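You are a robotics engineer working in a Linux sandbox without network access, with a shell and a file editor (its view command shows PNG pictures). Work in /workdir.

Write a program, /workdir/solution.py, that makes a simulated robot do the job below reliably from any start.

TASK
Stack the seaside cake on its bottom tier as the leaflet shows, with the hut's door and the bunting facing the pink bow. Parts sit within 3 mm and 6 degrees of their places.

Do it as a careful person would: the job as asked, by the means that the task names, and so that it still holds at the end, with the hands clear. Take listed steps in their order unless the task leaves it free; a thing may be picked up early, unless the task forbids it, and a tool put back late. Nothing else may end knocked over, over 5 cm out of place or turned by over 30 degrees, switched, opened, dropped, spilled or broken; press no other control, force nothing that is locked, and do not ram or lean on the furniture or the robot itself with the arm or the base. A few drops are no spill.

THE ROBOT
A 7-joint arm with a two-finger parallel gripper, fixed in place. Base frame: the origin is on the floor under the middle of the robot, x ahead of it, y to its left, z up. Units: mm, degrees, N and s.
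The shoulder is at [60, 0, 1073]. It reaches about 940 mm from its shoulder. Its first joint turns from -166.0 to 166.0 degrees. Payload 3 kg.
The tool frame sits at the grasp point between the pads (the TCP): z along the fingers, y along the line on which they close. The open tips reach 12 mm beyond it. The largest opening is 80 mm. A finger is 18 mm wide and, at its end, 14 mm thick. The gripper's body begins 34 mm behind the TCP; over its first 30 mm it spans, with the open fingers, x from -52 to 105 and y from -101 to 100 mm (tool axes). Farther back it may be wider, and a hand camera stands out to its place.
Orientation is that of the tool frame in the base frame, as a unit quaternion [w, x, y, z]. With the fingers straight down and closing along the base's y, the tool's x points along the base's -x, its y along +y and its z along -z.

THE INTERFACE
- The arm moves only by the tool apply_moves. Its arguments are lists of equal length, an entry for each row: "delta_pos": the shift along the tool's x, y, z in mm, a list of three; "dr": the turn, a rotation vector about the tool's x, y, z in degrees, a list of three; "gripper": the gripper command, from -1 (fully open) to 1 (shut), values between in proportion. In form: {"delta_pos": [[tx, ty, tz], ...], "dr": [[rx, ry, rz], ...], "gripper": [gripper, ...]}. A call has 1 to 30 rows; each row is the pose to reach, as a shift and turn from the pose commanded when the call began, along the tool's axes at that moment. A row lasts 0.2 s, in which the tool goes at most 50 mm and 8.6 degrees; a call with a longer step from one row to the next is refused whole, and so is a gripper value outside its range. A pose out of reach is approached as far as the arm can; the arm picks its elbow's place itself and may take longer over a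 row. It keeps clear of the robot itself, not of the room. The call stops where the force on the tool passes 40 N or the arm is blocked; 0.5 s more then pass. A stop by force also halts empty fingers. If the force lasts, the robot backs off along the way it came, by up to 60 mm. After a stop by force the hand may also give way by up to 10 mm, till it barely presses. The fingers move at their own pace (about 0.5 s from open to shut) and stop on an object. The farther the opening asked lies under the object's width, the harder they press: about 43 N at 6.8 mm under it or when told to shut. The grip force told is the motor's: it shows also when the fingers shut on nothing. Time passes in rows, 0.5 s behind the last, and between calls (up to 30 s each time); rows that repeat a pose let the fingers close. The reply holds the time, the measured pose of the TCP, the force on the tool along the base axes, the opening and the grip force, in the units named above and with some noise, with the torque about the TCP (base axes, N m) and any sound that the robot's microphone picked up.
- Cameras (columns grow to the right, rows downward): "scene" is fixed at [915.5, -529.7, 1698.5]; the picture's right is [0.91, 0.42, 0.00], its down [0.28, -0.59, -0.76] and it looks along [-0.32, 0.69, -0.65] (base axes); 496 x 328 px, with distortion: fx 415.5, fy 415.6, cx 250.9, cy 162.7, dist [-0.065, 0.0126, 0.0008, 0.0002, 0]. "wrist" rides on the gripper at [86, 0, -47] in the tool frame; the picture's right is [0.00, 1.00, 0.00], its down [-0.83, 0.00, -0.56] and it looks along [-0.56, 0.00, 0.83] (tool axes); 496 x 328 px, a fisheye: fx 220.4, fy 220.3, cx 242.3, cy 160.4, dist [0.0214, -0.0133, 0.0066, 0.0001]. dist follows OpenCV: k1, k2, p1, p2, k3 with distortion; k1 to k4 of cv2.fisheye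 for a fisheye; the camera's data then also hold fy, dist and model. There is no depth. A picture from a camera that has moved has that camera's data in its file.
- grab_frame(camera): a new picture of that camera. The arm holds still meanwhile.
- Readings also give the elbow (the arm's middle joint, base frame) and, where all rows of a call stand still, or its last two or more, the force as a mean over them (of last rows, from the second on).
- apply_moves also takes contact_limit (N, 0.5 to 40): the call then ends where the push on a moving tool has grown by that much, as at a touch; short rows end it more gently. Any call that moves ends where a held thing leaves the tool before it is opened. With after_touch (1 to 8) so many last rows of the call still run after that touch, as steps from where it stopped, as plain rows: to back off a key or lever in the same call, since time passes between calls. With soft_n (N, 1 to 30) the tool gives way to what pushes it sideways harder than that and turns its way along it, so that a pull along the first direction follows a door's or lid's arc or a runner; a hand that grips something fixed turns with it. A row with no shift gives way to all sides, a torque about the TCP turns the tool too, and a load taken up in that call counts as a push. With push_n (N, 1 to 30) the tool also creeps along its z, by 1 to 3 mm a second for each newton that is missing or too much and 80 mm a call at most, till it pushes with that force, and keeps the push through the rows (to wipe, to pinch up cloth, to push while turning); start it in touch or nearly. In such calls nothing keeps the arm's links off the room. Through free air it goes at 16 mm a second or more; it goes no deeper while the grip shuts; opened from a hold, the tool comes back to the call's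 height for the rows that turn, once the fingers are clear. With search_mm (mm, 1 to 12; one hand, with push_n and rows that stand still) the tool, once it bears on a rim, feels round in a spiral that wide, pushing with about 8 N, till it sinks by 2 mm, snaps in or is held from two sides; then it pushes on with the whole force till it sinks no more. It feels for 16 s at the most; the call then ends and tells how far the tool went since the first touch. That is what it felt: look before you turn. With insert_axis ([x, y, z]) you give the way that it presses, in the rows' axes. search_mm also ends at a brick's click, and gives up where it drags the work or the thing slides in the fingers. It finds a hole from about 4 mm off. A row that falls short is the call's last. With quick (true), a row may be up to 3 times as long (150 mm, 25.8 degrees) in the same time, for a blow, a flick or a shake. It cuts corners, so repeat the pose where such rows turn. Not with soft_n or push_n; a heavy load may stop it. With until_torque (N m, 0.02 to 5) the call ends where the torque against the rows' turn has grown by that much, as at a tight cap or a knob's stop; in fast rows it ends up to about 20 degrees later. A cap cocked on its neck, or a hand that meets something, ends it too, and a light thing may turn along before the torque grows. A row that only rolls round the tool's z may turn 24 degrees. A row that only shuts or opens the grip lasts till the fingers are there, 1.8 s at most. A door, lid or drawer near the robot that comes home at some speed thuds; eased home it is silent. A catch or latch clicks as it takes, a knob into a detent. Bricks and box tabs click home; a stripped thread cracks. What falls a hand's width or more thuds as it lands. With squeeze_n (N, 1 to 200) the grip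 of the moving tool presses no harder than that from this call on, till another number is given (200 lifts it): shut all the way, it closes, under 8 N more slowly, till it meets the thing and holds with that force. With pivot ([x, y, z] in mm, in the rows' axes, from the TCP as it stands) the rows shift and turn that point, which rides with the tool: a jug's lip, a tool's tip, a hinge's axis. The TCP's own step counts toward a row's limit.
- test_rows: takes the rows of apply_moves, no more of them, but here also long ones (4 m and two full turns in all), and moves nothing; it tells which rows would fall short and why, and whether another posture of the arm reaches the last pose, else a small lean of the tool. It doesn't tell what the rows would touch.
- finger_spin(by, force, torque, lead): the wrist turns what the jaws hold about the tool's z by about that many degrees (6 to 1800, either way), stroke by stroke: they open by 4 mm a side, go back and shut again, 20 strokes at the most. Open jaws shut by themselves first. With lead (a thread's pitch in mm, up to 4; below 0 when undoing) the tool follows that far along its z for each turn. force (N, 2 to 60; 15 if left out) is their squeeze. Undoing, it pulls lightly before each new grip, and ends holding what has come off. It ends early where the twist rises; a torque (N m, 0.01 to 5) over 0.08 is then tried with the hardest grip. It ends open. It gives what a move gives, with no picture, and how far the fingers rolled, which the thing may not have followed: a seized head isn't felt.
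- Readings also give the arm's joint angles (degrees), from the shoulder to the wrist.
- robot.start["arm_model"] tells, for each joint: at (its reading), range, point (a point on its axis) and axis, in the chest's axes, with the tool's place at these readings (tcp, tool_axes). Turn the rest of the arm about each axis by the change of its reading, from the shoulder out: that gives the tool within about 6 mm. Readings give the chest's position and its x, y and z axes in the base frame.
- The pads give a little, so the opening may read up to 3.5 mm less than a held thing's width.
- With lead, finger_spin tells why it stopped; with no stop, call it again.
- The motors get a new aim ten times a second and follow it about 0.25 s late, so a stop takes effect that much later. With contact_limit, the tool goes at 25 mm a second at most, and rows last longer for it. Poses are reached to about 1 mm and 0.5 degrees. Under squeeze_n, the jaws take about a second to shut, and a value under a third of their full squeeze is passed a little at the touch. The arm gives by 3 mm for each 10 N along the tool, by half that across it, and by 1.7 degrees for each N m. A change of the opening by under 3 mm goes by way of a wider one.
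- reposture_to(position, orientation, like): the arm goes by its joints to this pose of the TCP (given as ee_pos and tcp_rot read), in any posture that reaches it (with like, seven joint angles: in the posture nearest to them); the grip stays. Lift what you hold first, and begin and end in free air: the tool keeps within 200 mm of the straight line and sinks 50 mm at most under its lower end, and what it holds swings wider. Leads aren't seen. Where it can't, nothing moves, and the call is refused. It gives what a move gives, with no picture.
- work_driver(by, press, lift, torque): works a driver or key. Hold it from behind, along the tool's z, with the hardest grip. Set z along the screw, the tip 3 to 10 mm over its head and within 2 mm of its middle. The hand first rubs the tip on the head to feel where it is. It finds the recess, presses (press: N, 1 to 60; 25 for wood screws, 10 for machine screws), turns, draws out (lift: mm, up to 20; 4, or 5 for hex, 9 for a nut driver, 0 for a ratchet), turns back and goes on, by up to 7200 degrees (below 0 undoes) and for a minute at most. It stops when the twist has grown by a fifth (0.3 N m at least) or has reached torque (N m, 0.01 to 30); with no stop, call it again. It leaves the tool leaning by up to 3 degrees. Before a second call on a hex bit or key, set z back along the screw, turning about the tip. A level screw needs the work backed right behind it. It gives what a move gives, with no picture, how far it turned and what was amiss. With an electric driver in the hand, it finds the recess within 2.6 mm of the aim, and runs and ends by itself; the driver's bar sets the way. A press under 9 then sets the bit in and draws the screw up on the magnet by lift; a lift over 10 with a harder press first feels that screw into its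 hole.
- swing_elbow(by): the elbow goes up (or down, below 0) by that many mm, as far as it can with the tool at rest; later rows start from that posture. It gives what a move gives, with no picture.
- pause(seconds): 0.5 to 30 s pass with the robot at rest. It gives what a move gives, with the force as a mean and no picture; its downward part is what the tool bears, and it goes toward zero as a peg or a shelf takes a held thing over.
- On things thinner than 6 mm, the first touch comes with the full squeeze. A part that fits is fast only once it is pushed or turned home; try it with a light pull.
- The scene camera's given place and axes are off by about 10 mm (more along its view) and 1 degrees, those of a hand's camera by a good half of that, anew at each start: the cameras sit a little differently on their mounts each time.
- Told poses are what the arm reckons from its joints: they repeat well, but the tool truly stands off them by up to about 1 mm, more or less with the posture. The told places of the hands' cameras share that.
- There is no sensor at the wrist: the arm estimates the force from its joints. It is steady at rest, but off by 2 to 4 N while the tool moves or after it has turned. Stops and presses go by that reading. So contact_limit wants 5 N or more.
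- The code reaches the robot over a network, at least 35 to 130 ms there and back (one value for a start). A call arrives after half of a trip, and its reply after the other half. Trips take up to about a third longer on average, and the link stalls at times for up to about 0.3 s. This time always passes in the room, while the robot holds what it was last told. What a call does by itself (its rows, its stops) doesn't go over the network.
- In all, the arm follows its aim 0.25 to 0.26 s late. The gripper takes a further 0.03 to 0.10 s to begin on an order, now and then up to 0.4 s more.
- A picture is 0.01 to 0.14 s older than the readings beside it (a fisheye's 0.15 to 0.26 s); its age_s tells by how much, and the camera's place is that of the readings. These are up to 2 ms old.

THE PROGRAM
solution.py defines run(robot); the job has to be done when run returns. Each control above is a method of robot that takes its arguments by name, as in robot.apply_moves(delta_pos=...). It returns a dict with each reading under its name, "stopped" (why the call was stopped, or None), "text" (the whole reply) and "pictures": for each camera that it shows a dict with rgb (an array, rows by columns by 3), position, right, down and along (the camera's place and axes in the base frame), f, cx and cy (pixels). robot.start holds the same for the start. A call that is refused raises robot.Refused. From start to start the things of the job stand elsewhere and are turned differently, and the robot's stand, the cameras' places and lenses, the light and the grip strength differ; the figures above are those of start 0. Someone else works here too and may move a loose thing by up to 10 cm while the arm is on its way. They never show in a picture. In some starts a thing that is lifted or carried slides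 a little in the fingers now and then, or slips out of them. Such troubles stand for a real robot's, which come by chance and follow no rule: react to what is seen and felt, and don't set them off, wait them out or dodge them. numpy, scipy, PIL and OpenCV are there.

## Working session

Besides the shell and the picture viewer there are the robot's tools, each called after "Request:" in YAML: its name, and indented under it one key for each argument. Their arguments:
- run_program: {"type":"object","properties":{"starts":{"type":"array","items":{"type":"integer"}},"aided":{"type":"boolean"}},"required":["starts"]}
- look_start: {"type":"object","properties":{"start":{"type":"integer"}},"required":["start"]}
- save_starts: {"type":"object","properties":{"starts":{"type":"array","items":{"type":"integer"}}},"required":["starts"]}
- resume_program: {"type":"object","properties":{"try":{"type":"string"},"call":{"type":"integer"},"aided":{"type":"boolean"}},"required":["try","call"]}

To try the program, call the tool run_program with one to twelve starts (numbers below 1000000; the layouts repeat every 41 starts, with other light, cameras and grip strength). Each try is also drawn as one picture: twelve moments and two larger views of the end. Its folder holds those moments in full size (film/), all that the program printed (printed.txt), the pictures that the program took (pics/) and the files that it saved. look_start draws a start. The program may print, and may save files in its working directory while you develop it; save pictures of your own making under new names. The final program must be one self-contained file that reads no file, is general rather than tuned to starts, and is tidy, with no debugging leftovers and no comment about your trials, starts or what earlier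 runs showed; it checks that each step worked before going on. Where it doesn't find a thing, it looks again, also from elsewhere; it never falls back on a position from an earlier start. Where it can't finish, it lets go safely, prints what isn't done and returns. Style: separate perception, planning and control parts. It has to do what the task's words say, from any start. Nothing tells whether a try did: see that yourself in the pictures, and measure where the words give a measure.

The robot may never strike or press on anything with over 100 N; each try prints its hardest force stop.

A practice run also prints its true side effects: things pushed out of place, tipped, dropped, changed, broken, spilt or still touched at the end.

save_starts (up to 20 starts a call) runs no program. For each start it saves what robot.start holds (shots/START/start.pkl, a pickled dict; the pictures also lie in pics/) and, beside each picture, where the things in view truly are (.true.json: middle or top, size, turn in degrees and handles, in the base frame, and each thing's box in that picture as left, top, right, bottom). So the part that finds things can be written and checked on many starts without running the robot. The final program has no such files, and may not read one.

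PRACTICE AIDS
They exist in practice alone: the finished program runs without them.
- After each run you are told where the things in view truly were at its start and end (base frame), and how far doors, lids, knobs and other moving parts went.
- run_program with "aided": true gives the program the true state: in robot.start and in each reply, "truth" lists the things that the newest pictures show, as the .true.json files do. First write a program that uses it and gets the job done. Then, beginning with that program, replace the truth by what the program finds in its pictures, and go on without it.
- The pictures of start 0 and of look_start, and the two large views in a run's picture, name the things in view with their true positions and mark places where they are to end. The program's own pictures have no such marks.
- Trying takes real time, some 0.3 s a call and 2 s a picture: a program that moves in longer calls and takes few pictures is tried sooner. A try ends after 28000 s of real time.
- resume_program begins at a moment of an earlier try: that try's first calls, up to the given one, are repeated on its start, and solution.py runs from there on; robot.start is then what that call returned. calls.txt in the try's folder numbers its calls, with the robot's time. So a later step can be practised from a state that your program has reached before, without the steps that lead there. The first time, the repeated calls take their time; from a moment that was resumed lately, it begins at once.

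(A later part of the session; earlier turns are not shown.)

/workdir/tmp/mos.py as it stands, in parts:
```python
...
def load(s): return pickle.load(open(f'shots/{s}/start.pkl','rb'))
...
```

```bash
cd /workdir; cat tmp/dev.py tmp/base3.py tmp/ex3.py; cat tmp/cal0.py
```

```text
import pickle,sys,time
for f in ('src/a_geom.py','src/b_shapes.py','tmp/models.py','src/d_view.py'): exec(open('/workdir/'+f).read())
FINGER=Shape([Solid(box((-10,10),(0,15),(-13,13))),Solid(np.vstack([box((-10,10),(2,20),(-8,)),box((-12,12),(14,42),(-34,))]))],step=5)
def Pose(r):
    q=r['tcp_rot']; T=shift(*r['ee_pos']); T[:3,:3]=Rotation.from_quat([*q[1:],q[0]]).as_matrix(); return T
MOUNT=np.eye(4); MOUNT[:3,:3]=Rotation.from_matrix(np.array([[0,1,0],[-.827,0,-.562],[-.562,0,.827]]).T).as_matrix(); MOUNT[:3,3]=86,0,-47.5
def mkviews(run,O):
    out=[]
    for t,r in pickle.load(open(f'/workdir/runs/{run}/log.pkl','rb')):
        if 'wrist' not in r['pictures']: out.append(None); continue
        v=View(r['pictures']['wrist'],np.eye(4),r.get('reading',{}).get('gripper_width',80),O); v.tool=v.told@inverse(MOUNT); v.rgb=r['pictures']['wrist']['rgb']; v.tag=t; out.append(v)
    return out
def overlay(v,items,size=400,pad=12,screens=(),box_=None):
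    ls=[Outline(s,p,v,screens,2) for s,p in items]; px=np.vstack([l.pixels for l in ls if len(l.points)] or [np.array([[0,0],[496,328.]])])
    lo,hi=px.min(0)-pad,px.max(0)+pad
    if box_ is not None: lo,hi=np.array(box_[:2]),np.array(box_[2:])
    c=(lo+hi)/2; k=size/(hi-lo).max()
    M=np.array([[-k,0,size/2+k*c[0]],[0,-k,size/2+k*c[1]]])
    im=cv2.warpAffine(v.rgb[:,:,::-1],M,(size,size),flags=cv2.INTER_CUBIC)
    for l in ls:
        if not len(l.points): continue
        t=l.match(np.zeros(len(l.points)),0.8)[0]
        for q,g in zip(l.pixels@M[:,:2].T+M[:,2],t): cv2.circle(im,(int(q[0]*16),int(q[1]*16)),14,(255,0,0) if g>0.4 else (0,0,255),-1,cv2.LINE_AA,4)
    return im
def sheet(ims,cols,f='/workdir/tmp/s.png'):
    ims=list(ims)
    while len(ims)%cols: ims.append(ims[0]*0)
    cv2.imwrite(f,np.vstack([np.hstack(ims[i:i+cols]) for i in range(0,len(ims),cols)]))
def at(x,y,z,yaw): return shift(x,y,z)@turn(Z,yaw)
def show(T): return 'p %s yaw %.2f tilt %.2f'%(T[:3,3].round(2),heading(T[:3,0]),angle_between(T[:3,2],Z))
import inspect
from scipy.spatial import cKDTree
def dimfit(m,groups,free,start=None,blurs=(4,3,2,1.5,1,1,.7,.7),screens=()):
    """groups: [pose, views, freedom]"""
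    P={k:float(p.default) for k,p in inspect.signature(m).parameters.items()}; P.update(start or {}); P0=dict(P)
    for b in blurs:
        s=m(**P); trees=[]
        for k in free:
            s2=m(**{**P,k:P[k]+.02}); trees.append((cKDTree(s2.edge_points),s2.edge_points))
        n=len(free)+6*len(groups); N=np.zeros((n,n)); g=np.zeros(n)
        for i,k in enumerate(free): N[i,i]+=1/9; g[i]-=(P[k]-P0[k])/9
        for gi,G in enumerate(groups):
            pose,views,fr=G; o=len(free)+6*gi; N[o:o+6,o:o+6]+=np.diag(1/np.square(fr)); C=shift(*carry(pose,s.centre[None])[0])
            for l in outlines(s,pose,views,screens,int(2.5*b+1.5)):
                J=np.zeros((n,len(l.points)))
                for i,(t,pts) in enumerate(trees):
                    d,j=t.query(l.points); J[i]=np.sum((l.view.project(carry(pose,pts[j]))-l.pixels)*l.normals,1)/.02*(d<.08)
                for i in range(6): J[o+i]=l.misses(C@nudge(.01*np.eye(6)[i])@inverse(C)@pose)/.01
                tot,tg=l.match(np.zeros(len(l.points)),b); w=l.weights*tot/(tot+.25)/b**2
                N+=(J*w)@J.T; g+=(J*w)@tg
        x=np.linalg.solve(N,g)*1.3
        for i,k in enumerate(free): P[k]+=x[i]
        for gi,G in enumerate(groups):
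            C=shift(*carry(G[0],s.centre[None])[0]); o=len(free)+6*gi; G[0]=C@nudge(x[o:o+6])@inverse(C)@G[0]
    s=m(**P); sd=np.sqrt(np.diag(np.linalg.inv(N)))
    print(m.__name__,' '.join('%s=%.2f(%.2f)'%(k,P[k],sd[i]) for i,k in enumerate(free)))
    for G in groups: print('    ',show(G[0]),round(edge_support(s,G[0],G[1],screens),2))
    return s
import itertools
from dataclasses import dataclass, field

import cv2
import numpy as np
from scipy.spatial import ConvexHull
from scipy.spatial.transform import Rotation

# ----------------------------------------------------------------------------
# Geometry (poses are 4 x 4 matrices; mm and degrees)
# ----------------------------------------------------------------------------

X, Y, Z = np.eye(3)


def shift(x=0.0, y=0.0, z=0.0):
    pose = np.eye(4)
    pose[:3, 3] = x, y, z
    return pose


def turn(axis, degrees=1.0):
    pose = np.eye(4)
    pose[:3, :3] = Rotation.from_rotvec(np.asarray(axis, float) * degrees, degrees=True).as_matrix()
    return pose


def nudge(six):
    """The pose made of a shift (first three) and a rotation vector (last three)."""
    return shift(*six[:3]) @ turn(six[3:])


def difference(a, b):
    """The nudge that takes pose a to pose b, in the axes of a."""
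    step = inverse(a) @ b
    return np.r_[step[:3, 3], Rotation.from_matrix(step[:3, :3]).as_rotvec(degrees=True)]


def inverse(pose):
    return np.linalg.inv(pose)


def carry(pose, points):
    """Points moved by a pose, or by each of a stack of poses."""
    return points @ np.swapaxes(pose[..., :3, :3], -1, -2) + pose[..., None, :3, 3]


def unit(vectors):
    return vectors / (np.linalg.norm(vectors, axis=-1, keepdims=True) + 1e-12)


def heading(vector):
    return np.degrees(np.arctan2(vector[1], vector[0]))


def angle_between(a, b):
    return np.degrees(np.arccos(np.clip(np.sum(unit(a) * unit(b), axis=-1), -1, 1)))


def wrap(degrees, period=360.0):
    return (degrees + period / 2) % period - period / 2


def tool_pose(position, azimuth, lean=0.0):
    """Fingers pointing down, leant towards the azimuth; the camera rides on the opposite side."""
    return shift(*position) @ turn(Z, azimuth) @ turn(Y, 180 - lean)


# ----------------------------------------------------------------------------
# Shapes: every thing is a union of convex solids, with marks drawn on them
# ----------------------------------------------------------------------------

# log(red / green) and log(blue / green) in white light, and their spread
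COLOURS = {
    "white": (0.0, 0.0, 0.045), "table": (-0.21, -0.06, 0.06), "sky": (-0.2, 0.12, 0.06),
    "lime": (-0.27, -0.8, 0.17), "pink": (0.5, 0.36, 0.17), "blue": (-0.55, 0.18, 0.14),
    "red": (0.85, -0.1, 0.22), "yellow": (0.12, -1.05, 0.22), "wood": (0.23, -0.3, 0.1),
    "foam": (0.04, -0.19, 0.06),
}
COLOUR_INDEX = {name: i for i, name in enumerate(COLOURS)}


def circle(radius, centre, sides=32, u=X, v=Y):
    angles = np.linspace(0, 2 * np.pi, sides, endpoint=False)[:, None]
    return np.asarray(centre) + radius * (np.cos(angles) * u + np.sin(angles) * v)


def lathe(profile, x=0.0, y=0.0, sides=32):
    """Corners of an upright turned solid with this (radius, height) profile."""
    return np.vstack([circle(radius, (x, y, z), sides) for radius, z in profile])


def box(xs, ys, zs):
    return np.array(list(itertools.product(xs, ys, zs)), float)


def prism(outline, ys):
    """Corners of an (x, z) outline drawn out along y."""
    return np.array([(x, y, z) for x, z in outline for y in ys], float)


def sphere(radius, centre, longitudes=range(0, 360, 30), rings=7):
    down, around = np.meshgrid(np.linspace(0, np.pi, rings), np.radians(list(longitudes)))
    rays = np.stack([np.sin(down) * np.cos(around), np.sin(down) * np.sin(around), np.cos(down)], -1)
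    return np.asarray(centre) + radius * rays.reshape(-1, 3)


class Solid:
    def __init__(self, corners, colour="white", weight=1.0):
        """The weight is how much the solid's edges count when it is fitted to a picture."""
        self.hull = ConvexHull(corners)
        self.planes = np.unique(self.hull.equations.round(5) + 0.0, axis=0)
        self.corners = corners[self.hull.vertices]
        self.centre = (self.corners.min(0) + self.corners.max(0)) / 2
        self.radius = np.linalg.norm(self.corners - self.centre, axis=1).max()
        self.colour, self.weight = COLOUR_INDEX[colour], weight

    def edges(self):
        """Each edge's ends and the normals of the two faces that meet in it."""
        normals = self.hull.equations[:, :3]
        for i, (triangle, neighbours) in enumerate(zip(self.hull.simplices, self.hull.neighbors)):
            for k, j in enumerate(neighbours):
                if j > i and normals[i] @ normals[j] < 0.99999:
                    yield *self.hull.points[np.delete(triangle, k)], normals[i], normals[j], self.weight

    def distance(self, points):
        """A lower bound of the distance to the solid, negative inside."""
        return (points @ self.planes[:, :3].T + self.planes[:, 3]).max(-1)

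    def blocks(self, eye, points):
        """Whether the solid lies between the eye and each point."""
        start = self.planes[:, :3] @ eye + self.planes[:, 3] + 0.15
        slope = (points - eye) @ self.planes[:, :3].T + 1e-9
        crossing = -start / slope
        enter = np.where(slope < 0, crossing, 0).max(1)
        leave = np.where(slope > 0, crossing, 1).min(1)
        return np.maximum(enter, 0) < np.minimum(leave, 1)


@dataclass
class Mark:
    """A closed line on a face: the rim of a hole, or a painted patch."""
    outline: np.ndarray
    normal: np.ndarray
    weight: float = 1.0
    colour: str = ""

    def edges(self):
        for a, b in zip(self.outline, np.roll(self.outline, -1, axis=0)):
            yield a, b, self.normal, self.normal, self.weight


class Shape:
    """Solids and marks, sampled along their edges and over their surface."""

    def __init__(self, solids, marks=(), step=1.5):
        self.solids, self.marks, self.step = solids, marks, step
        self.corners = np.vstack([solid.corners for solid in solids])
        self.corners = self.corners[ConvexHull(self.corners).vertices]
        self.centre = (self.corners.min(0) + self.corners.max(0)) / 2
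        self.radius = np.linalg.norm(self.corners - self.centre, axis=1).max()
        self._sample_edges()
        self._sample_surface()

    def distance(self, points):
        return np.min([solid.distance(points) for solid in self.solids], axis=0)

    def _sample_edges(self):
        rows = []
        for source in [*self.solids, *self.marks]:
            for a, b, first, second, weight in source.edges():
                length = np.linalg.norm(b - a)
                count = max(1, round(length / self.step))
                rows += [np.r_[a + (b - a) * (k + 0.5) / count, unit(b - a), first, second,
                               weight * length / count / self.step, isinstance(source, Mark)] for k in range(count)]
        rows = np.array(rows)
        rows = rows[(self.distance(rows[:, :3]) > -0.15) & (rows[:, 12] > 0)]
        self.edge_points, self.tangents, self.first, self.second = np.split(rows[:, :12], 4, axis=1)
        self.edge_weights, self.drawn = rows[:, 12], rows[:, 13] > 0
        self.sharp = self.drawn | (np.sum(self.first * self.second, axis=1) < 0.8)

    def _sample_surface(self, count=400):
        random = np.random.default_rng(0)
        faces = np.vstack([solid.hull.points[solid.hull.simplices] for solid in self.solids])
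        normals = np.vstack([solid.hull.equations[:, :3] for solid in self.solids])
        colours = np.concatenate([[solid.colour] * len(solid.hull.simplices) for solid in self.solids])
        areas = np.linalg.norm(np.cross(faces[:, 1] - faces[:, 0], faces[:, 2] - faces[:, 0]), axis=1)
        picks = random.choice(len(faces), 4 * count, p=areas / areas.sum())
        points = np.einsum("nk,nkd->nd", random.dirichlet(np.ones(3), len(picks)), faces[picks])
        bare = np.flatnonzero(self.distance(points + 0.3 * normals[picks]) > 0.1)[:count]
        self.skin, self.skin_normals, self.skin_colours = points[bare], normals[picks[bare]], colours[picks[bare]]
        for mark in self.marks:
            if mark.colour:
                near = (self.skin > mark.outline.min(0) - 0.7 * np.abs(mark.normal)).all(1) \
                    & (self.skin < mark.outline.max(0) + 0.7 * np.abs(mark.normal)).all(1)
                self.skin_colours[near] = COLOUR_INDEX[mark.colour]

def rect_xz(x0,x1,z0,z1,y): return np.array([(x0,y,z0),(x1,y,z0),(x1,y,z1),(x0,y,z1)],float)
def m_tier(a=38,rb=9,sq=5.2,bx=69,rs=3.0,R=90,f=5,Rb=109.5,hb=8):
    holes=[Mark(circle(rb,(x,y,80)),Z,3) for x in (-a,a) for y in (-a,a)]
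    holes+=[Mark(np.array([(-sq,-sq,80),(sq,-sq,80),(sq,sq,80),(-sq,sq,80.)]),Z,3),Mark(circle(rs,(bx,0,80),16),Z,6)]
    return Shape([Solid(lathe([(R,hb),(R,80-f)]+[(R-f+f*np.cos(t),80-f+f*np.sin(t)) for t in np.radians([30,60,90])],sides=72),weight=.3),Solid(lathe([(Rb,0),(Rb,hb)],sides=72),weight=.3)],holes,step=2)
def m_hut(w=18,d=16,zb=16,ex=22.4,ez=50.8,top=70.5,ry=18.1,th=2.8,peg=4.7,dw=7.2,dh=26,wz=52.5,wr=4.2):
    sl=unit(np.array([ex,ez-top])); n=np.array([sl[1],-sl[0]]); e2=np.array([ex,ez])+th*n; t2=top-th/sl[0]
    zw=t2+(e2[1]-t2)*w/e2[0]
    S=[Solid(prism([(-w,zb),(w,zb),(w,zw),(0,t2),(-w,zw)],(-d,d)),'pink'),Solid(box((-peg,peg),(-peg,peg),(0,zb)))]
    S+=[Solid(prism([(0,top),(s*ex,ez),(s*e2[0],e2[1]),(0,t2)],(-ry,ry)),'lime') for s in (-1,1)]
    M=[Mark(rect_xz(-dw,dw,zb,zb+dh,-d-.5),-Y,1,'blue'),Mark(circle(wr,(0,-d-.5,wz),16,X,Z),-Y,1,'yellow')]
    M+=[Mark(rect_xz(s*w*3/7,s*w*5/7,zb,zw,-d),-Y,.5,'white') for s in (-1,1)]
    return Shape(S,M)
def m_ball(r=14.1,zc=30.8,rp=2.6):
    S=[Solid(sphere(r,(0,0,zc),np.linspace(45*k,45*k+45,4),13),['red','white','yellow','white'][k%4]) for k in range(8)]
    return Shape(S+[Solid(lathe([(rp-1,0),(rp,1.5),(rp,zc-r+1)],sides=16))])
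def m_pillar(rs=9.6,rc=12.6,zc=104.3,rk=13,k0=36.5,k1=45.5,rp=8.5,rh=5.4,H=115.3):
    km=(k0+k1)/2
    return Shape([Solid(lathe([(rp-1.5,0),(rp,2),(rp,k0)])),Solid(lathe([(rk-2,k0),(rk-.5,k0+1.2),(rk,km),(rk-.5,k1-1.2),(rk-2,k1)]),weight=.5),Solid(lathe([(rs,k1),(rs,zc)])),Solid(lathe([(rc,zc),(rc,H)]))],[Mark(circle(rh,(0,0,H),24),Z,2)])
def m_plate(R=73,dn=2.6,z0=9,z1=13.5,rs=6,zs=42):
    an=np.radians(np.arange(0,360,2.8125)); rr=R-dn*(1-np.abs(np.cos(8*an)))
    ring=lambda z: np.stack([rr*np.cos(an),rr*np.sin(an),0*an+z],1)
    return Shape([Solid(lathe([(R-dn,z0),(R-dn,z1)],sides=48),weight=0),Solid(lathe([(rs,z1),(rs,zs),(1.5,47)],sides=24))],[Mark(ring(z1),Z),Mark(ring(z0),Z,.3)],step=2)
def m_top(R=50,H=62.2,f=6,hx=34,rh=2.6,r0=12,r1=10.1,zg=96.3,rg=13,hg=3,rl=7.2,zl=106.3,rr=9.1):
    S=[Solid(lathe([(R,0),(R,H-f)]+[(R-f+f*np.cos(t),H-f+f*np.sin(t)) for t in np.radians([30,60,90])],sides=48),'sky',.7)]
    for k in range(4): S.append(Solid(lathe([(r0+(r1-r0)*j/4,H+(zg-H)*j/4) for j in (k,k+1)],sides=24),['red','white'][k%2]))
    S+=[Solid(lathe([(rg,zg),(rg,zg+hg)],sides=24),'red'),Solid(lathe([(rl,zg+hg),(rl,zl)],sides=16),'yellow',.5),Solid(lathe([(rr,zl),(0,112)],sides=16),'red')]
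    return Shape(S,[Mark(circle(rh,(x,0,H),16),Z,5) for x in (-hx,hx)])
def m_arch(hx=34,rl=2.3,z0=91.8,z1=100.2,t=2.,zk=104.8,rk=4,fw=5.6,fp=12,f1=80.8,f2=73.2,fy=0.):
    S=[Solid(box((-hx,hx),(-t,t),(z0,z1)),'wood')]
    for x in (-hx,hx): S+=[Solid(lathe([(rl,0),(rl,zk-3)],x,sides=16),'wood'),Solid(sphere(rk,(x,0,zk)),'pink')]
    for k,c in enumerate(['yellow','blue','pink','blue','yellow']):
        x=fp*(k-2); S.append(Solid(prism([(x-fw,z0),(x+fw,z0),(x+fw,f1),(x,f2),(x-fw,f1)],(fy-.4,fy+.4)),c,.5))
< truncated lines 289-381 >
...screens]:
            back = inverse(pose)
            eye, local = carry(back, self.eye[None])[0], carry(back, points)
            rays = unit(local - eye)
            for solid in shape.solids:
                near = seen & (np.linalg.norm(np.cross(rays, solid.centre - eye), axis=1) < solid.radius)
                if near.any():
                    seen[near] = ~solid.blocks(eye, local[near] - 0.5 * rays[near])
        return seen


class Outline:
    """The edges that a shape should show in a view, and the picture's edges across each of them."""

    def __init__(self, shape, pose, view, screens, reach, drawn_only=False):
        self.view = view
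        rays = unit(shape.edge_points - carry(inverse(pose), view.eye[None]))
        first, second = np.sum(rays * shape.first, axis=1), np.sum(rays * shape.second, axis=1)
        shown = (first * second < 0) | (shape.sharp & (np.minimum(first, second) < -0.1))
        shown = np.flatnonzero(shown & shape.drawn if drawn_only else shown)
        shown = shown[view.sees(carry(pose, shape.edge_points[shown]), [(shape, pose), *screens])]
        tangents = np.where(shape.sharp[:, None], shape.tangents, unit(np.cross(shape.first + shape.second, rays)))
        self.points = shape.edge_points[shown]
        self.pixels = view.project(carry(pose, self.points))
        along = view.project(carry(pose, self.points + 0.1 * tangents[shown])) - self.pixels
        self.weights = shape.edge_weights[shown] * np.minimum(np.linalg.norm(along, axis=1) * 10 * shape.step / 3, 1)
        self.normals = unit(along) @ np.array([[0, 1], [-1, 0]])
        if len(shown):
            self._find_edges(unit(along), reach)

    def _find_edges(self, along, reach):
        steps = np.arange(-reach - 2, reach + 2.1, 0.5)
        line = self.pixels[:, None] + steps[:, None] * self.normals[:, None]
        profile = sum(cv2.remap(self.view.tones, (line + side * along[:, None]).astype(np.float32), None,
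                                cv2.INTER_LINEAR, borderMode=cv2.BORDER_REPLICATE) for side in (-1, 0, 1)) / 3
        slope = (profile[:, 3:-1] - profile[:, 1:-3] + profile[:, 4:] - profile[:, :-4]) / 3
        size = np.linalg.norm(slope, axis=2)
        before, here, after = size[:, :-2], size[:, 1:-1], size[:, 2:]
        peak = (here > before) & (here >= after)
        self.offsets = steps[3:-3] + 0.25 * (before - after) / np.minimum(before - 2 * here + after, -1e-6) * peak
        floor = 2.5 + 0.025 * profile[:, 3:-3, 0]
        self.strengths = peak * here ** 3 / (here ** 3 + floor ** 3)

    def misses(self, pose):
        """How far across its edge each point has moved at another pose, in pixels."""
        return np.sum((self.view.project(carry(pose, self.points)) - self.pixels) * self.normals, axis=1)

    def match(self, misses, blur):
        """How well each point sits on an edge, and where that edge is."""
        votes = self.strengths * np.exp(-0.5 * ((self.offsets - misses[:, None]) / blur) ** 2)
        total = votes.sum(1)
        return total, (votes * self.offsets).sum(1) / (total + 1e-9)


def outlines(shape, pose, views, screens, reach, drawn_only=False):
    found = [Outline(shape, pose, view, screens, reach, drawn_only) for view in views]
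    return [outline for outline in found if len(outline.points)]


def edge_support(shape, pose, views, screens=(), drawn_only=False):
    """The share of the shape's visible edges that the pictures show in the right place."""
    found = outlines(shape, pose, views, screens, 2, drawn_only)
    hits = sum(line.weights @ np.minimum(line.match(np.zeros(len(line.points)), 0.8)[0], 1) for line in found)
    return hits / (sum(line.weights.sum() for line in found) + 3)


def fit(shape, pose, views, freedom, screens=(), frame=None, blurs=(4, 2.5, 1.5, 1, 0.7), expected=None):
    """Moves a shape until its edges lie on those of the pictures.

    freedom: how far it may plausibly be from the expected pose, along and about the axes of the frame
    (by default the base's axes at the shape's middle). blurs: the search's width in pixels, stage by stage.
    """
    expected = pose if expected is None else expected
    frame = shift(*carry(expected, shape.centre[None])[0]) if frame is None else frame
    local = inverse(frame) @ expected
    state = difference(frame, pose @ inverse(local))
    stiffness = np.diag(1 / np.square(freedom))
    for blur in blurs:
        found = outlines(shape, frame @ nudge(state) @ local, views, screens, int(2.5 * blur + 1.5))
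        for _ in range(3):
            probes = [frame @ nudge(state + 0.01 * step) @ local for step in np.vstack([np.zeros(6), np.eye(6)])]
            normal, gradient = stiffness.copy(), -stiffness @ state
            for line in found:
                misses, *moved = [line.misses(probe) for probe in probes]
                slopes = (np.array(moved) - misses) / 0.01
                total, targets = line.match(misses, blur)
                weights = line.weights * total / (total + 0.25) / blur ** 2
                normal += (slopes * weights) @ slopes.T
                gradient += (slopes * weights) @ (targets - misses)
            state = state + np.linalg.solve(normal, gradient)
    return frame @ nudge(state) @ local


class Kinematics:
    """The arm's joints as the robot describes them; works on stacks of postures."""

    def __init__(self, start):
        model = start["arm_model"]
        chest = shift(*start["chest position"])
        chest[:3, :3] = np.array(start["chest axes"]).T
        self.zero = np.array(model["at"])
        self.low, self.high = np.array(model["range"]).T
        self.points = carry(chest, np.array(model["point"]))
        self.axes = unit(np.array(model["axis"]) @ chest[:3, :3].T)
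        tool = shift(*model["tcp"])
        tool[:3, :3] = Rotation.from_matrix(np.array(model["tool_axes"]).T).as_matrix()
        self.tool = chest @ tool
        self.shoulder = self.points[0]

    def forward(self, joints):
        """Tool poses, and a point on each joint's axis and that axis."""
        count = len(joints)
        rot, pos = np.tile(np.eye(3), (count, 1, 1)), np.zeros((count, 3))
        points, axes = np.empty((count, 7, 3)), np.empty((count, 7, 3))
        angles = np.radians(joints - self.zero)[:, :, None, None]
        for i, (point, axis) in enumerate(zip(self.points, self.axes)):
            points[:, i], axes[:, i] = rot @ point + pos, rot @ axis
            cross = np.cross(np.eye(3), axis)
            rot = rot @ (np.eye(3) + np.sin(angles[:, i]) * cross + (1 - np.cos(angles[:, i])) * cross @ cross)
            pos = points[:, i] - rot @ point
        links = np.tile(np.eye(4), (count, 1, 1))
        links[:, :3, :3], links[:, :3, 3] = rot, pos
        return links @ self.tool, points, axes
import pickle
FINGER=Shape([Solid(box((-10,10),(0,15),(-13,13))),Solid(np.vstack([box((-10,10),(2,20),(-8,)),box((-12,12),(14,42),(-34,))]))],step=5)
def P(r):
    q=r['tcp_rot']; T=shift(*r['ee_pos']); T[:3,:3]=Rotation.from_quat([*q[1:],q[0]]).as_matrix(); return T
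def at(x,y,z,yaw): return shift(x,y,z)@turn(Z,yaw)
def show(T): return 'p %s yaw %.2f tilt %.2f'%(T[:3,3].round(2),heading(T[:3,0]),angle_between(T[:3,2],Z))
class A:
    def __init__(s,robot,g=-1):
        s.r=robot; s.last=robot.start; s.g=g; s.log=[]; s.aim=P(robot.start); s.O=Optics(); s.O.correction=nudge([6.77,2.42,12.6,.17,.35,-.42])
    @property
    def T(s): return P(s.last)
    def rep(s,tag):
        l=s.last; print(tag,'t',l['t'],l['ee_pos'],'F',l['contact_force'],'w',l['gripper_width'],l['gripper_force'],'j',np.round(l['joint angles']).astype(int), l['stopped'] or '', {k:v for k,v in l.items() if k not in KNOWN} or '')
    def go(s,T,g=None,step=40,hold=0,quiet=True,**kw):
        if g is not None: s.g=g
        for _ in range(3):
            d=difference(s.aim,T); n=int(max(np.linalg.norm(d[:3])/step,np.linalg.norm(d[3:])/8))+1
            f=([(i+1)/n for i in range(n)]+[1]*hold)[:30]
            s.last=s.r.apply_moves(delta_pos=[list(d[:3]*k) for k in f],dr=[list(d[3:]*k) for k in f],gripper=[s.g]*len(f),**kw)
            s.aim=s.aim@nudge(d*f[-1])
            if s.last['stopped'] or 'push_n' in kw: s.aim=s.T; quiet=False; break
            if f[-1]==1: break
        if not quiet or np.linalg.norm(s.T[:3,3]-T[:3,3])>2: s.rep('go %s'%T[:3,3].round(1))
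    def repost(s,T,like=None):
        q=Rotation.from_matrix(T[:3,:3]).as_quat(); kw={} if like is None else {'like':list(like)}
        s.last=s.r.reposture_to(position=list(T[:3,3]),orientation=[q[3],*q[:3]],**kw); s.aim=T
    def grip(s,g,**kw): s.go(s.aim,g,hold=5,quiet=False,**kw)
    def snap(s,tag,cam='wrist'):
        r=s.r.grab_frame(camera=cam); s.log.append((tag,dict(r,**{'reading':s.last}))); pickle.dump(s.log,open('log.pkl','wb'))
        if cam=='wrist': return View(r['pictures']['wrist'],s.T,s.last['gripper_width'],s.O)
    def at(s,p,az,tilt,tag):
        s.go(tool_pose(p,az,tilt),hold=2); return s.snap(tag)
    def up(s,d,**k): s.go(shift(z=d)@s.aim,**k)
KNOWN={'stopped','text','t','ee_pos','tcp_rot','contact_force','ft_torque','gripper_width','gripper_force','joint angles','elbow','chest position','chest axes','pictures','truth','mean force',"joints allow a turn about the tool's z of"}
TIER=m_tier()
def resync(a,line_to,frm):
    d=line_to[:3,3]-frm[:3,3]; k=(a.T[:3,3]-frm[:3,3])@d/(d@d); a.aim=shift(*(k*d))@frm
def press(a,dz,lim,step=2,**kw):
    frm=a.aim; to=shift(z=-dz)@frm; a.go(to,step=step,contact_limit=lim,quiet=False,**kw)
    if a.last['stopped']: resync(a,to,frm)
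def pick(a,s,pose,h,az,fr,op=-1,lift=40):
    vs=[a.at(pose[:3,3]+[0,0,h+70],az+k,0,'pre') for k in (60,0)]
    pose=fit(s,pose,vs,fr); print('found',show(pose),edge_support(s,pose,vs))
    c=carry(pose,np.array([[0,0,h]]))[0]; G=tool_pose(c,az)
    a.go(shift(z=25)@G,op); a.go(G,hold=2,step=10); v=a.snap('open'); p2=fit(s,pose,[v],[1,1,.3,.01,.01,1]); print('near',show(p2))
    a.grip(1,squeeze_n=20); a.up(lift,step=10,hold=2); v=a.snap('held')
    ex=a.T@inverse(G)@pose; p3=fit(s,ex,[v],[2,2,2,2,2,2],frame=a.T); H=inverse(a.T)@p3
    print('in hand change',difference(a.T,p3@inverse(ex)@a.T).round(2),edge_support(s,p3,[v]))
    return H
def hover(a,s,H,goal,depth,tier,off=(0,0)):
    a.up(max(0,1000-a.aim[2,3])); G=goal@inverse(H); a.go(shift(z=max(1000-G[2,3],depth+30))@G)
    G=shift(z=depth+5)@G; a.go(shift(z=10)@G); a.go(G,hold=2,step=5); v=a.snap('hover')
    p=fit(s,a.T@H,[v],[1,1,1,1,1,1],frame=a.T); t=fit(TIER,tier,[v],[1,1,.3,.01,.01,.5],screens=[(s,p)])
    g=t@inverse(tier)@goal; e=g[:3,3]-p[:3,3]; print('hover: tier',show(t),'part',show(p),'err',e.round(2))
    a.go(shift(e[0]+off[0],e[1]+off[1],6)@a.aim); a.up(-6,hold=2,step=3); print(' moved',(a.T[:3,3]-v.tool[:3,3]).round(2))
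    return e[2]
import pickle
FINGER=Shape([Solid(box((-10,10),(0,15),(-13,13))),Solid(np.vstack([box((-10,10),(2,20),(-8,)),box((-12,12),(14,42),(-34,))]))],step=5)
def P(r):
    q=r['tcp_rot']; T=shift(*r['ee_pos']); T[:3,:3]=Rotation.from_quat([*q[1:],q[0]]).as_matrix(); return T
def at(x,y,z,yaw): return shift(x,y,z)@turn(Z,yaw)
def show(T): return 'p %s yaw %.2f tilt %.2f'%(T[:3,3].round(2),heading(T[:3,0]),angle_between(T[:3,2],Z))
class A:
    def __init__(s,robot,g=-1):
        s.r=robot; s.last=robot.start; s.g=g; s.log=[]; s.aim=P(robot.start); s.O=Optics(); s.O.correction=nudge([6.77,2.42,12.6,.17,.35,-.42])
    @property
    def T(s): return P(s.last)
    def rep(s,tag):
        l=s.last; print(tag,'t',l['t'],l['ee_pos'],'F',l['contact_force'],'w',l['gripper_width'],l['gripper_force'],'j',np.round(l['joint angles']).astype(int), l['stopped'] or '', {k:v for k,v in l.items() if k not in KNOWN} or '')
    def go(s,T,g=None,step=40,hold=0,quiet=True,**kw):
        if g is not None: s.g=g
        for _ in range(3):
            d=difference(s.aim,T); n=int(max(np.linalg.norm(d[:3])/step,np.linalg.norm(d[3:])/8))+1
            f=([(i+1)/n for i in range(n)]+[1]*hold)[:30]
            s.last=s.r.apply_moves(delta_pos=[list(d[:3]*k) for k in f],dr=[list(d[3:]*k) for k in f],gripper=[s.g]*len(f),**kw)
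            s.aim=s.aim@nudge(d*f[-1])
            if s.last['stopped'] or 'push_n' in kw: s.aim=s.T; quiet=False; break
            if f[-1]==1: break
        if not quiet or np.linalg.norm(s.T[:3,3]-T[:3,3])>2: s.rep('go %s'%T[:3,3].round(1))
    def repost(s,T,like=None):
        q=Rotation.from_matrix(T[:3,:3]).as_quat(); kw={} if like is None else {'like':list(like)}
        s.last=s.r.reposture_to(position=list(T[:3,3]),orientation=[q[3],*q[:3]],**kw); s.aim=T
    def grip(s,g,**kw): s.go(s.aim,g,hold=5,quiet=False,**kw)
    def snap(s,tag,cam='wrist'):
        r=s.r.grab_frame(camera=cam); s.log.append((tag,dict(r,**{'reading':s.last}))); pickle.dump(s.log,open('log.pkl','wb'))
        if cam=='wrist': return View(r['pictures']['wrist'],s.T,s.last['gripper_width'],s.O)
    def at(s,p,az,tilt,tag):
        s.go(tool_pose(p,az,tilt),hold=2); return s.snap(tag)
    def up(s,d,**k): s.go(shift(z=d)@s.aim,**k)
KNOWN={'stopped','text','t','ee_pos','tcp_rot','contact_force','ft_torque','gripper_width','gripper_force','joint angles','elbow','chest position','chest axes','pictures','truth','mean force',"joints allow a turn about the tool's z of"}
import sys; sys.path.insert(0,'tmp')
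from cam import *
import pickle
from scipy.spatial.transform import Rotation as Rot
from scipy.optimize import least_squares
log=pickle.load(open('runs/006_start24/log.pkl','rb'))
print(log[0][1]['text'])
a=np.radians(-129);u=np.array([np.cos(a),np.sin(a),0]);v=np.array([-np.sin(a),np.cos(a),0])
ims=[];obs=[]
for tag,r in log[:7]:
    p=r['pictures']['wrist']
    im=rect(p,[506,368,820],u,-v,220,220,0.5); ims.append(im)
    g=im.astype(float).mean(2); bg=cv2.medianBlur(g.astype(np.uint8),91).astype(float)
    m=(g<0.7*bg).astype(np.uint8); n,l,st,c=cv2.connectedComponentsWithStats(m)
    o=[]
    for i in range(1,n):
        q=(c[i]*0.5-110)*[1,-1]
        if np.hypot(*q)<80 and st[i,4]>30: o.append((q.round(1),round(np.sqrt(st[i,4]/np.pi),1))); obs.append((p,proj(p,np.array([506,368,820])+q[0]*u+q[1]*v),q))

ims.append(ims[0]*0)
cv2.imwrite('tmp/s.png',np.vstack([np.hstack(ims[:4]),np.hstack(ims[4:])])[:,:,::-1])
def res(x):
    H=np.array([[x[10],x[10]],[-x[10],x[10]],[-x[10],-x[10]],[x[10],-x[10]],[0,0],[x[11],0]]); out=[]
    for p,uv,q in obs:
        h=H[np.argmin(np.linalg.norm(H-q,axis=1))]
        Rc=np.stack([p['right'],p['down'],p['along']],1); R2=Rc@Rot.from_rotvec(x[3:6],degrees=True).as_matrix()
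        pp=dict(p,position=p['position']+Rc@x[:3],right=R2[:,0],down=R2[:,1],along=R2[:,2])
        out+=list(proj(pp,x[6:9]+Rot.from_euler('z',x[9],degrees=True).apply([*h,0]))-uv)
    return np.array(out)
s=least_squares(res,[0,0,0,0,0,0,506,368,820,-129,36,70]); print(s.x.round(2),s.fun.std()); print(s.fun.round(1))
print(np.sqrt(np.diag(np.linalg.inv(s.jac.T@s.jac))).round(2))
```

View /workdir/start0/pics/000_scene.png

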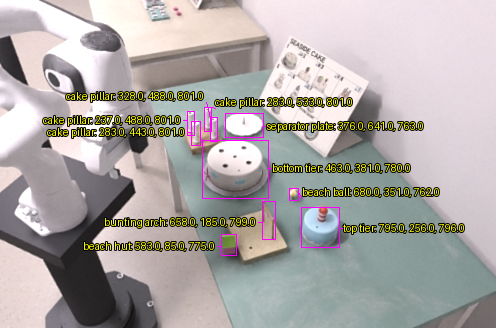

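```bash
cd /workdir; cat tmp/ex3.py | tail -50 | cut -c1-260; tail -30 solution.py | cut -c1-250; python3 -c "
import pickle
s=pickle.load(open('shots/24/start.pkl','rb'))
print(s.keys()); print(s['arm_model']); print(s['text'])
"; cat shots/24/pics/*scene.true.json | head -c 3000
```

```text
import pickle
FINGER=Shape([Solid(box((-10,10),(0,15),(-13,13))),Solid(np.vstack([box((-10,10),(2,20),(-8,)),box((-12,12),(14,42),(-34,))]))],step=5)
def P(r):
    q=r['tcp_rot']; T=shift(*r['ee_pos']); T[:3,:3]=Rotation.from_quat([*q[1:],q[0]]).as_matrix(); return T
def at(x,y,z,yaw): return shift(x,y,z)@turn(Z,yaw)
def show(T): return 'p %s yaw %.2f tilt %.2f'%(T[:3,3].round(2),heading(T[:3,0]),angle_between(T[:3,2],Z))
class A:
    def __init__(s,robot,g=-1):
        s.r=robot; s.last=robot.start; s.g=g; s.log=[]; s.aim=P(robot.start); s.O=Optics(); s.O.correction=nudge([6.77,2.42,12.6,.17,.35,-.42])
    @property
    def T(s): return P(s.last)
    def rep(s,tag):
        l=s.last; print(tag,'t',l['t'],l['ee_pos'],'F',l['contact_force'],'w',l['gripper_width'],l['gripper_force'],'j',np.round(l['joint angles']).astype(int), l['stopped'] or '', {k:v for k,v in l.items() if k not in KNOWN} or '')
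    def go(s,T,g=None,step=40,hold=0,quiet=True,**kw):
        if g is not None: s.g=g
        for _ in range(3):
            d=difference(s.aim,T); n=int(max(np.linalg.norm(d[:3])/step,np.linalg.norm(d[3:])/8))+1
            f=([(i+1)/n for i in range(n)]+[1]*hold)[:30]
            s.last=s.r.apply_moves(delta_pos=[list(d[:3]*k) for k in f],dr=[list(d[3:]*k) for k in f],gripper=[s.g]*len(f),**kw)
            s.aim=s.aim@nudge(d*f[-1])
            if s.last['stopped'] or 'push_n' in kw: s.aim=s.T; quiet=False; break
            if f[-1]==1: break
        if not quiet or np.linalg.norm(s.T[:3,3]-T[:3,3])>2: s.rep('go %s'%T[:3,3].round(1))
    def repost(s,T,like=None):
        q=Rotation.from_matrix(T[:3,:3]).as_quat(); kw={} if like is None else {'like':list(like)}
        s.last=s.r.reposture_to(position=list(T[:3,3]),orientation=[q[3],*q[:3]],**kw); s.aim=T
    def grip(s,g,**kw): s.go(s.aim,g,hold=5,quiet=False,**kw)
    def snap(s,tag,cam='wrist'):
        r=s.r.grab_frame(camera=cam); s.log.append((tag,dict(r,**{'reading':s.last}))); pickle.dump(s.log,open('log.pkl','wb'))
        if cam=='wrist': return View(r['pictures']['wrist'],s.T,s.last['gripper_width'],s.O)
    def at(s,p,az,tilt,tag):
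        s.go(tool_pose(p,az,tilt),hold=2); return s.snap(tag)
    def up(s,d,**k): s.go(shift(z=d)@s.aim,**k)
KNOWN={'stopped','text','t','ee_pos','tcp_rot','contact_force','ft_torque','gripper_width','gripper_force','joint angles','elbow','chest position','chest axes','pictures','truth','mean force',"joints allow a turn about the tool's z of"}
    vs=[a.at(pose[:3,3]+[0,0,h+70],az+k,0,'pre') for k in (60,0)]
    pose=fit(s,pose,vs,fr); print('found',show(pose),edge_support(s,pose,vs))
    c=carry(pose,np.array([[0,0,h]]))[0]; G=tool_pose(c,az)
    a.go(shift(z=25)@G,op); a.go(G,hold=2,step=10); v=a.snap('open'); p2=fit(s,pose,[v],[1,1,.3,.01,.01,1]); print('near',show(p2))
    a.grip(1,squeeze_n=20); a.up(lift,step=10,hold=2); v=a.snap('held')
    ex=a.T@inverse(G)@pose; p3=fit(s,ex,[v],[2,2,2,2,2,2],frame=a.T); H=inverse(a.T)@p3
    print('in hand change',difference(a.T,p3@inverse(ex)@a.T).round(2),edge_support(s,p3,[v]))
    return H
def hover(a,s,H,goal,depth,tier,off=(0,0)):
    a.up(max(0,1000-a.aim[2,3])); G=goal@inverse(H); a.go(shift(z=max(1000-G[2,3],depth+30))@G)
    G=shift(z=depth+5)@G; a.go(shift(z=10)@G); a.go(G,hold=2,step=5); v=a.snap('hover')
    p=fit(s,a.T@H,[v],[1,1,1,1,1,1],frame=a.T); t=fit(TIER,tier,[v],[1,1,.3,.01,.01,.5],screens=[(s,p)])
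    g=t@inverse(tier)@goal; e=g[:3,3]-p[:3,3]; print('hover: tier',show(t),'part',show(p),'err',e.round(2))
    a.go(shift(e[0]+off[0],e[1]+off[1],6)@a.aim); a.up(-6,hold=2,step=3); print(' moved',(a.T[:3,3]-v.tool[:3,3]).round(2))
    return e[2]
def run(robot):
    a=A(robot); F=[3,3,1,.01,.01,3]
    tier=at(506.95,366.69,740.8,-128.43)
    a.repost(tool_pose([346,224,950],27))
    s=m_hut(); H=pick(a,s,at(346,223,740.2,-62),42,-62,F)
    hover(a,s,H,tier@shift(z=80-16),16,tier); press(a,25,6); a.snap('in'); a.grip(0,squeeze_n=200); a.up(80)
    a.go(tool_pose([788,79,950],10))
    s=m_ball(); H=pick(a,s,at(788,79,740,-177.5),31,10,F)
    hover(a,s,H,tier@shift(69,0,80-17)@turn(Z,-30),17,tier); press(a,26,6); a.snap('in'); a.grip(-.2,squeeze_n=200); a.up(150)
    s=m_pillar()
    for k,((x,y),(u,w)) in enumerate(zip(((238.5,416),(284,371),(283.5,461.3),(329,416.5)),((-38,-38),(-38,38),(38,-38),(38,38)))):
        a.go(tool_pose([x,y,1000],45))
        H=pick(a,s,at(x,y,744.3,45),108,45,[3,3,1,1,1,.01],op=-.15,lift=60)
        hover(a,s,H,tier@shift(u,w,80-36.5)@turn(Z,180),36.5,tier,off=(0.7*k,0)); press(a,46,6); a.snap('in'); a.grip(-.15,squeeze_n=200); a.up(100)
    a.at([480,340,1000],30,0,'done')
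dict_keys(['stopped', 'text', 't', 'ee_pos', 'tcp_rot', 'contact_force', 'ft_torque', 'gripper_width', 'gripper_force', 'joint angles', 'elbow', 'chest position', 'chest axes', 'pictures', 'arm_model'])
{'at': [59.28, -9.69, 0.67, 124.43, 0.11, 65.27, 59.9], 'range': [[-164.0, 164.0], [-99.0, 99.0], [-164.0, 164.0], [6.0, 174.0], [-164.0, 164.0], [-33.0, 179.0], [-209.0, 119.0]], 'point': [[60.0, 0.0, 0.0], [60.0, 0.0, 0.0], [32.8, -45.7, 311.5], [73.5, 24.7, 325.4], [265.7, 356.3, 239.5], [265.7, 356.3, 239.5], [309.8, 432.4, 132.5]], 'axis': [[0.0, 0.0, 1.0], [-0.8597, 0.5108, 0.0], [-0.0859, -0.1446, 0.9857], [-0.8655, 0.5008, -0.002], [0.4556, 0.7856, -0.4186], [-0.8651, 0.5016, -0.0002], [0.0, -0.0004, -1.0]], 'slides': [False, False, False, False, False, False, False], 'tcp': [309.8, 432.4, 32.5], 'tool_axes': [[-1.0, 0.0001, 0.0], [0.0001, 1.0, -0.0004], [0.0, -0.0004, -1.0]]}
t: 0.0
ee_pos: [309.8, 432.2, 1105.5]
tcp_rot: [0.0, 0.0, 1.0, 0.0]
contact_force: [0.0, 0.0, 0.0]
ft_torque: [0.0, 0.0, 0.0]
gripper_width: 80.1
gripper_force: 0.0
joint angles: [59.3, -9.7, 0.7, 124.4, 0.1, 65.3, 59.9]
elbow: [74.1, 24.8, 1398.0]
chest position: [-0.0, 0.0, 1073.1]
chest axes: [[1.0, 0.0, 0.0], [0.0, 1.0, 0.0], [0.0, 0.0, 1.0]]
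{"time_s": 0.0, "things": [{"name": "bottom tier", "centre": [506.0, 368.0, 780.0], "size": [218.0, 218.0, 80.0], "yaw": -129.0, "tilt": 0, "foot_top_z": [740.0, 820.0], "box": [244, 129, 308, 188]}, {"name": "cake pillar", "centre": [238.0, 417.0, 801.0], "size": [26.0, 26.0, 115.0], "yaw": -45.0, "tilt": 0, "foot_top_z": [744.0, 859.0], "box": [210, 104, 216, 126]}, {"name": "cake pillar", "centre": [283.0, 372.0, 801.0], "size": [26.0, 26.0, 115.0], "yaw": -45.0, "tilt": 0, "foot_top_z": [744.0, 859.0], "box": [214, 115, 223, 138]}, {"name": "cake pillar", "centre": [283.0, 462.0, 801.0], "size": [26.0, 26.0, 115.0], "yaw": -45.0, "tilt": 0, "foot_top_z": [744.0, 859.0], "box": [226, 100, 234, 123]}, {"name": "cake pillar", "centre": [328.0, 417.0, 801.0], "size": [26.0, 26.0, 115.0], "yaw": -45.0, "tilt": 0, "foot_top_z": [744.0, 859.0], "box": [232, 111, 240, 134]}, {"name": "separator plate", "centre": [335.0, 594.0, 763.0], "size": [141.0, 141.0, 47.0], "yaw": 56.0, "tilt": 0, "foot_top_z": [740.0, 787.0], "box": [240, 96, 278, 121]}, {"name": "top tier", "centre": [732.0, 259.0, 796.0], "size": [98.0, 98.0, 112.0], "yaw": 4.0, "tilt": 0, "foot_top_z": [740.0, 852.0], "box": [312, 185, 347, 223]}, {"name": "beach hut", "centre": [346.0, 224.0, 775.0], "size": [45.0, 36.0, 70.0], "yaw": -63.0, "tilt": 0, "foot_top_z": [740.0, 810.0], "box": [208, 161, 220, 177]}, {"name": "beach ball", "centre": [788.0, 79.0, 762.0], "size": [28.0, 26.0, 45.0], "yaw": -177.0, "tilt": 0, "foot_top_z": [740.0, 785.0], "box": [322, 253, 332, 264]}, {"name": "bunting arch", "centre": [658.0, 114.0, 799.0], "size": [76.0, 8.0, 109.0], "yaw": -45.0, "tilt": 2, "foot_top_z": [744.0, 853.0], "box": [285, 205, 297, 243]}, {"name": "leaflet", "centre": [582.0, 655.0, 873.0], "size": [420.0,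 193.0, 265.0], "yaw": -41.0, "tilt": 0, "foot_top_z": [740.0, 1005.0], "box": [278, 28, 386, 164]}]}
```

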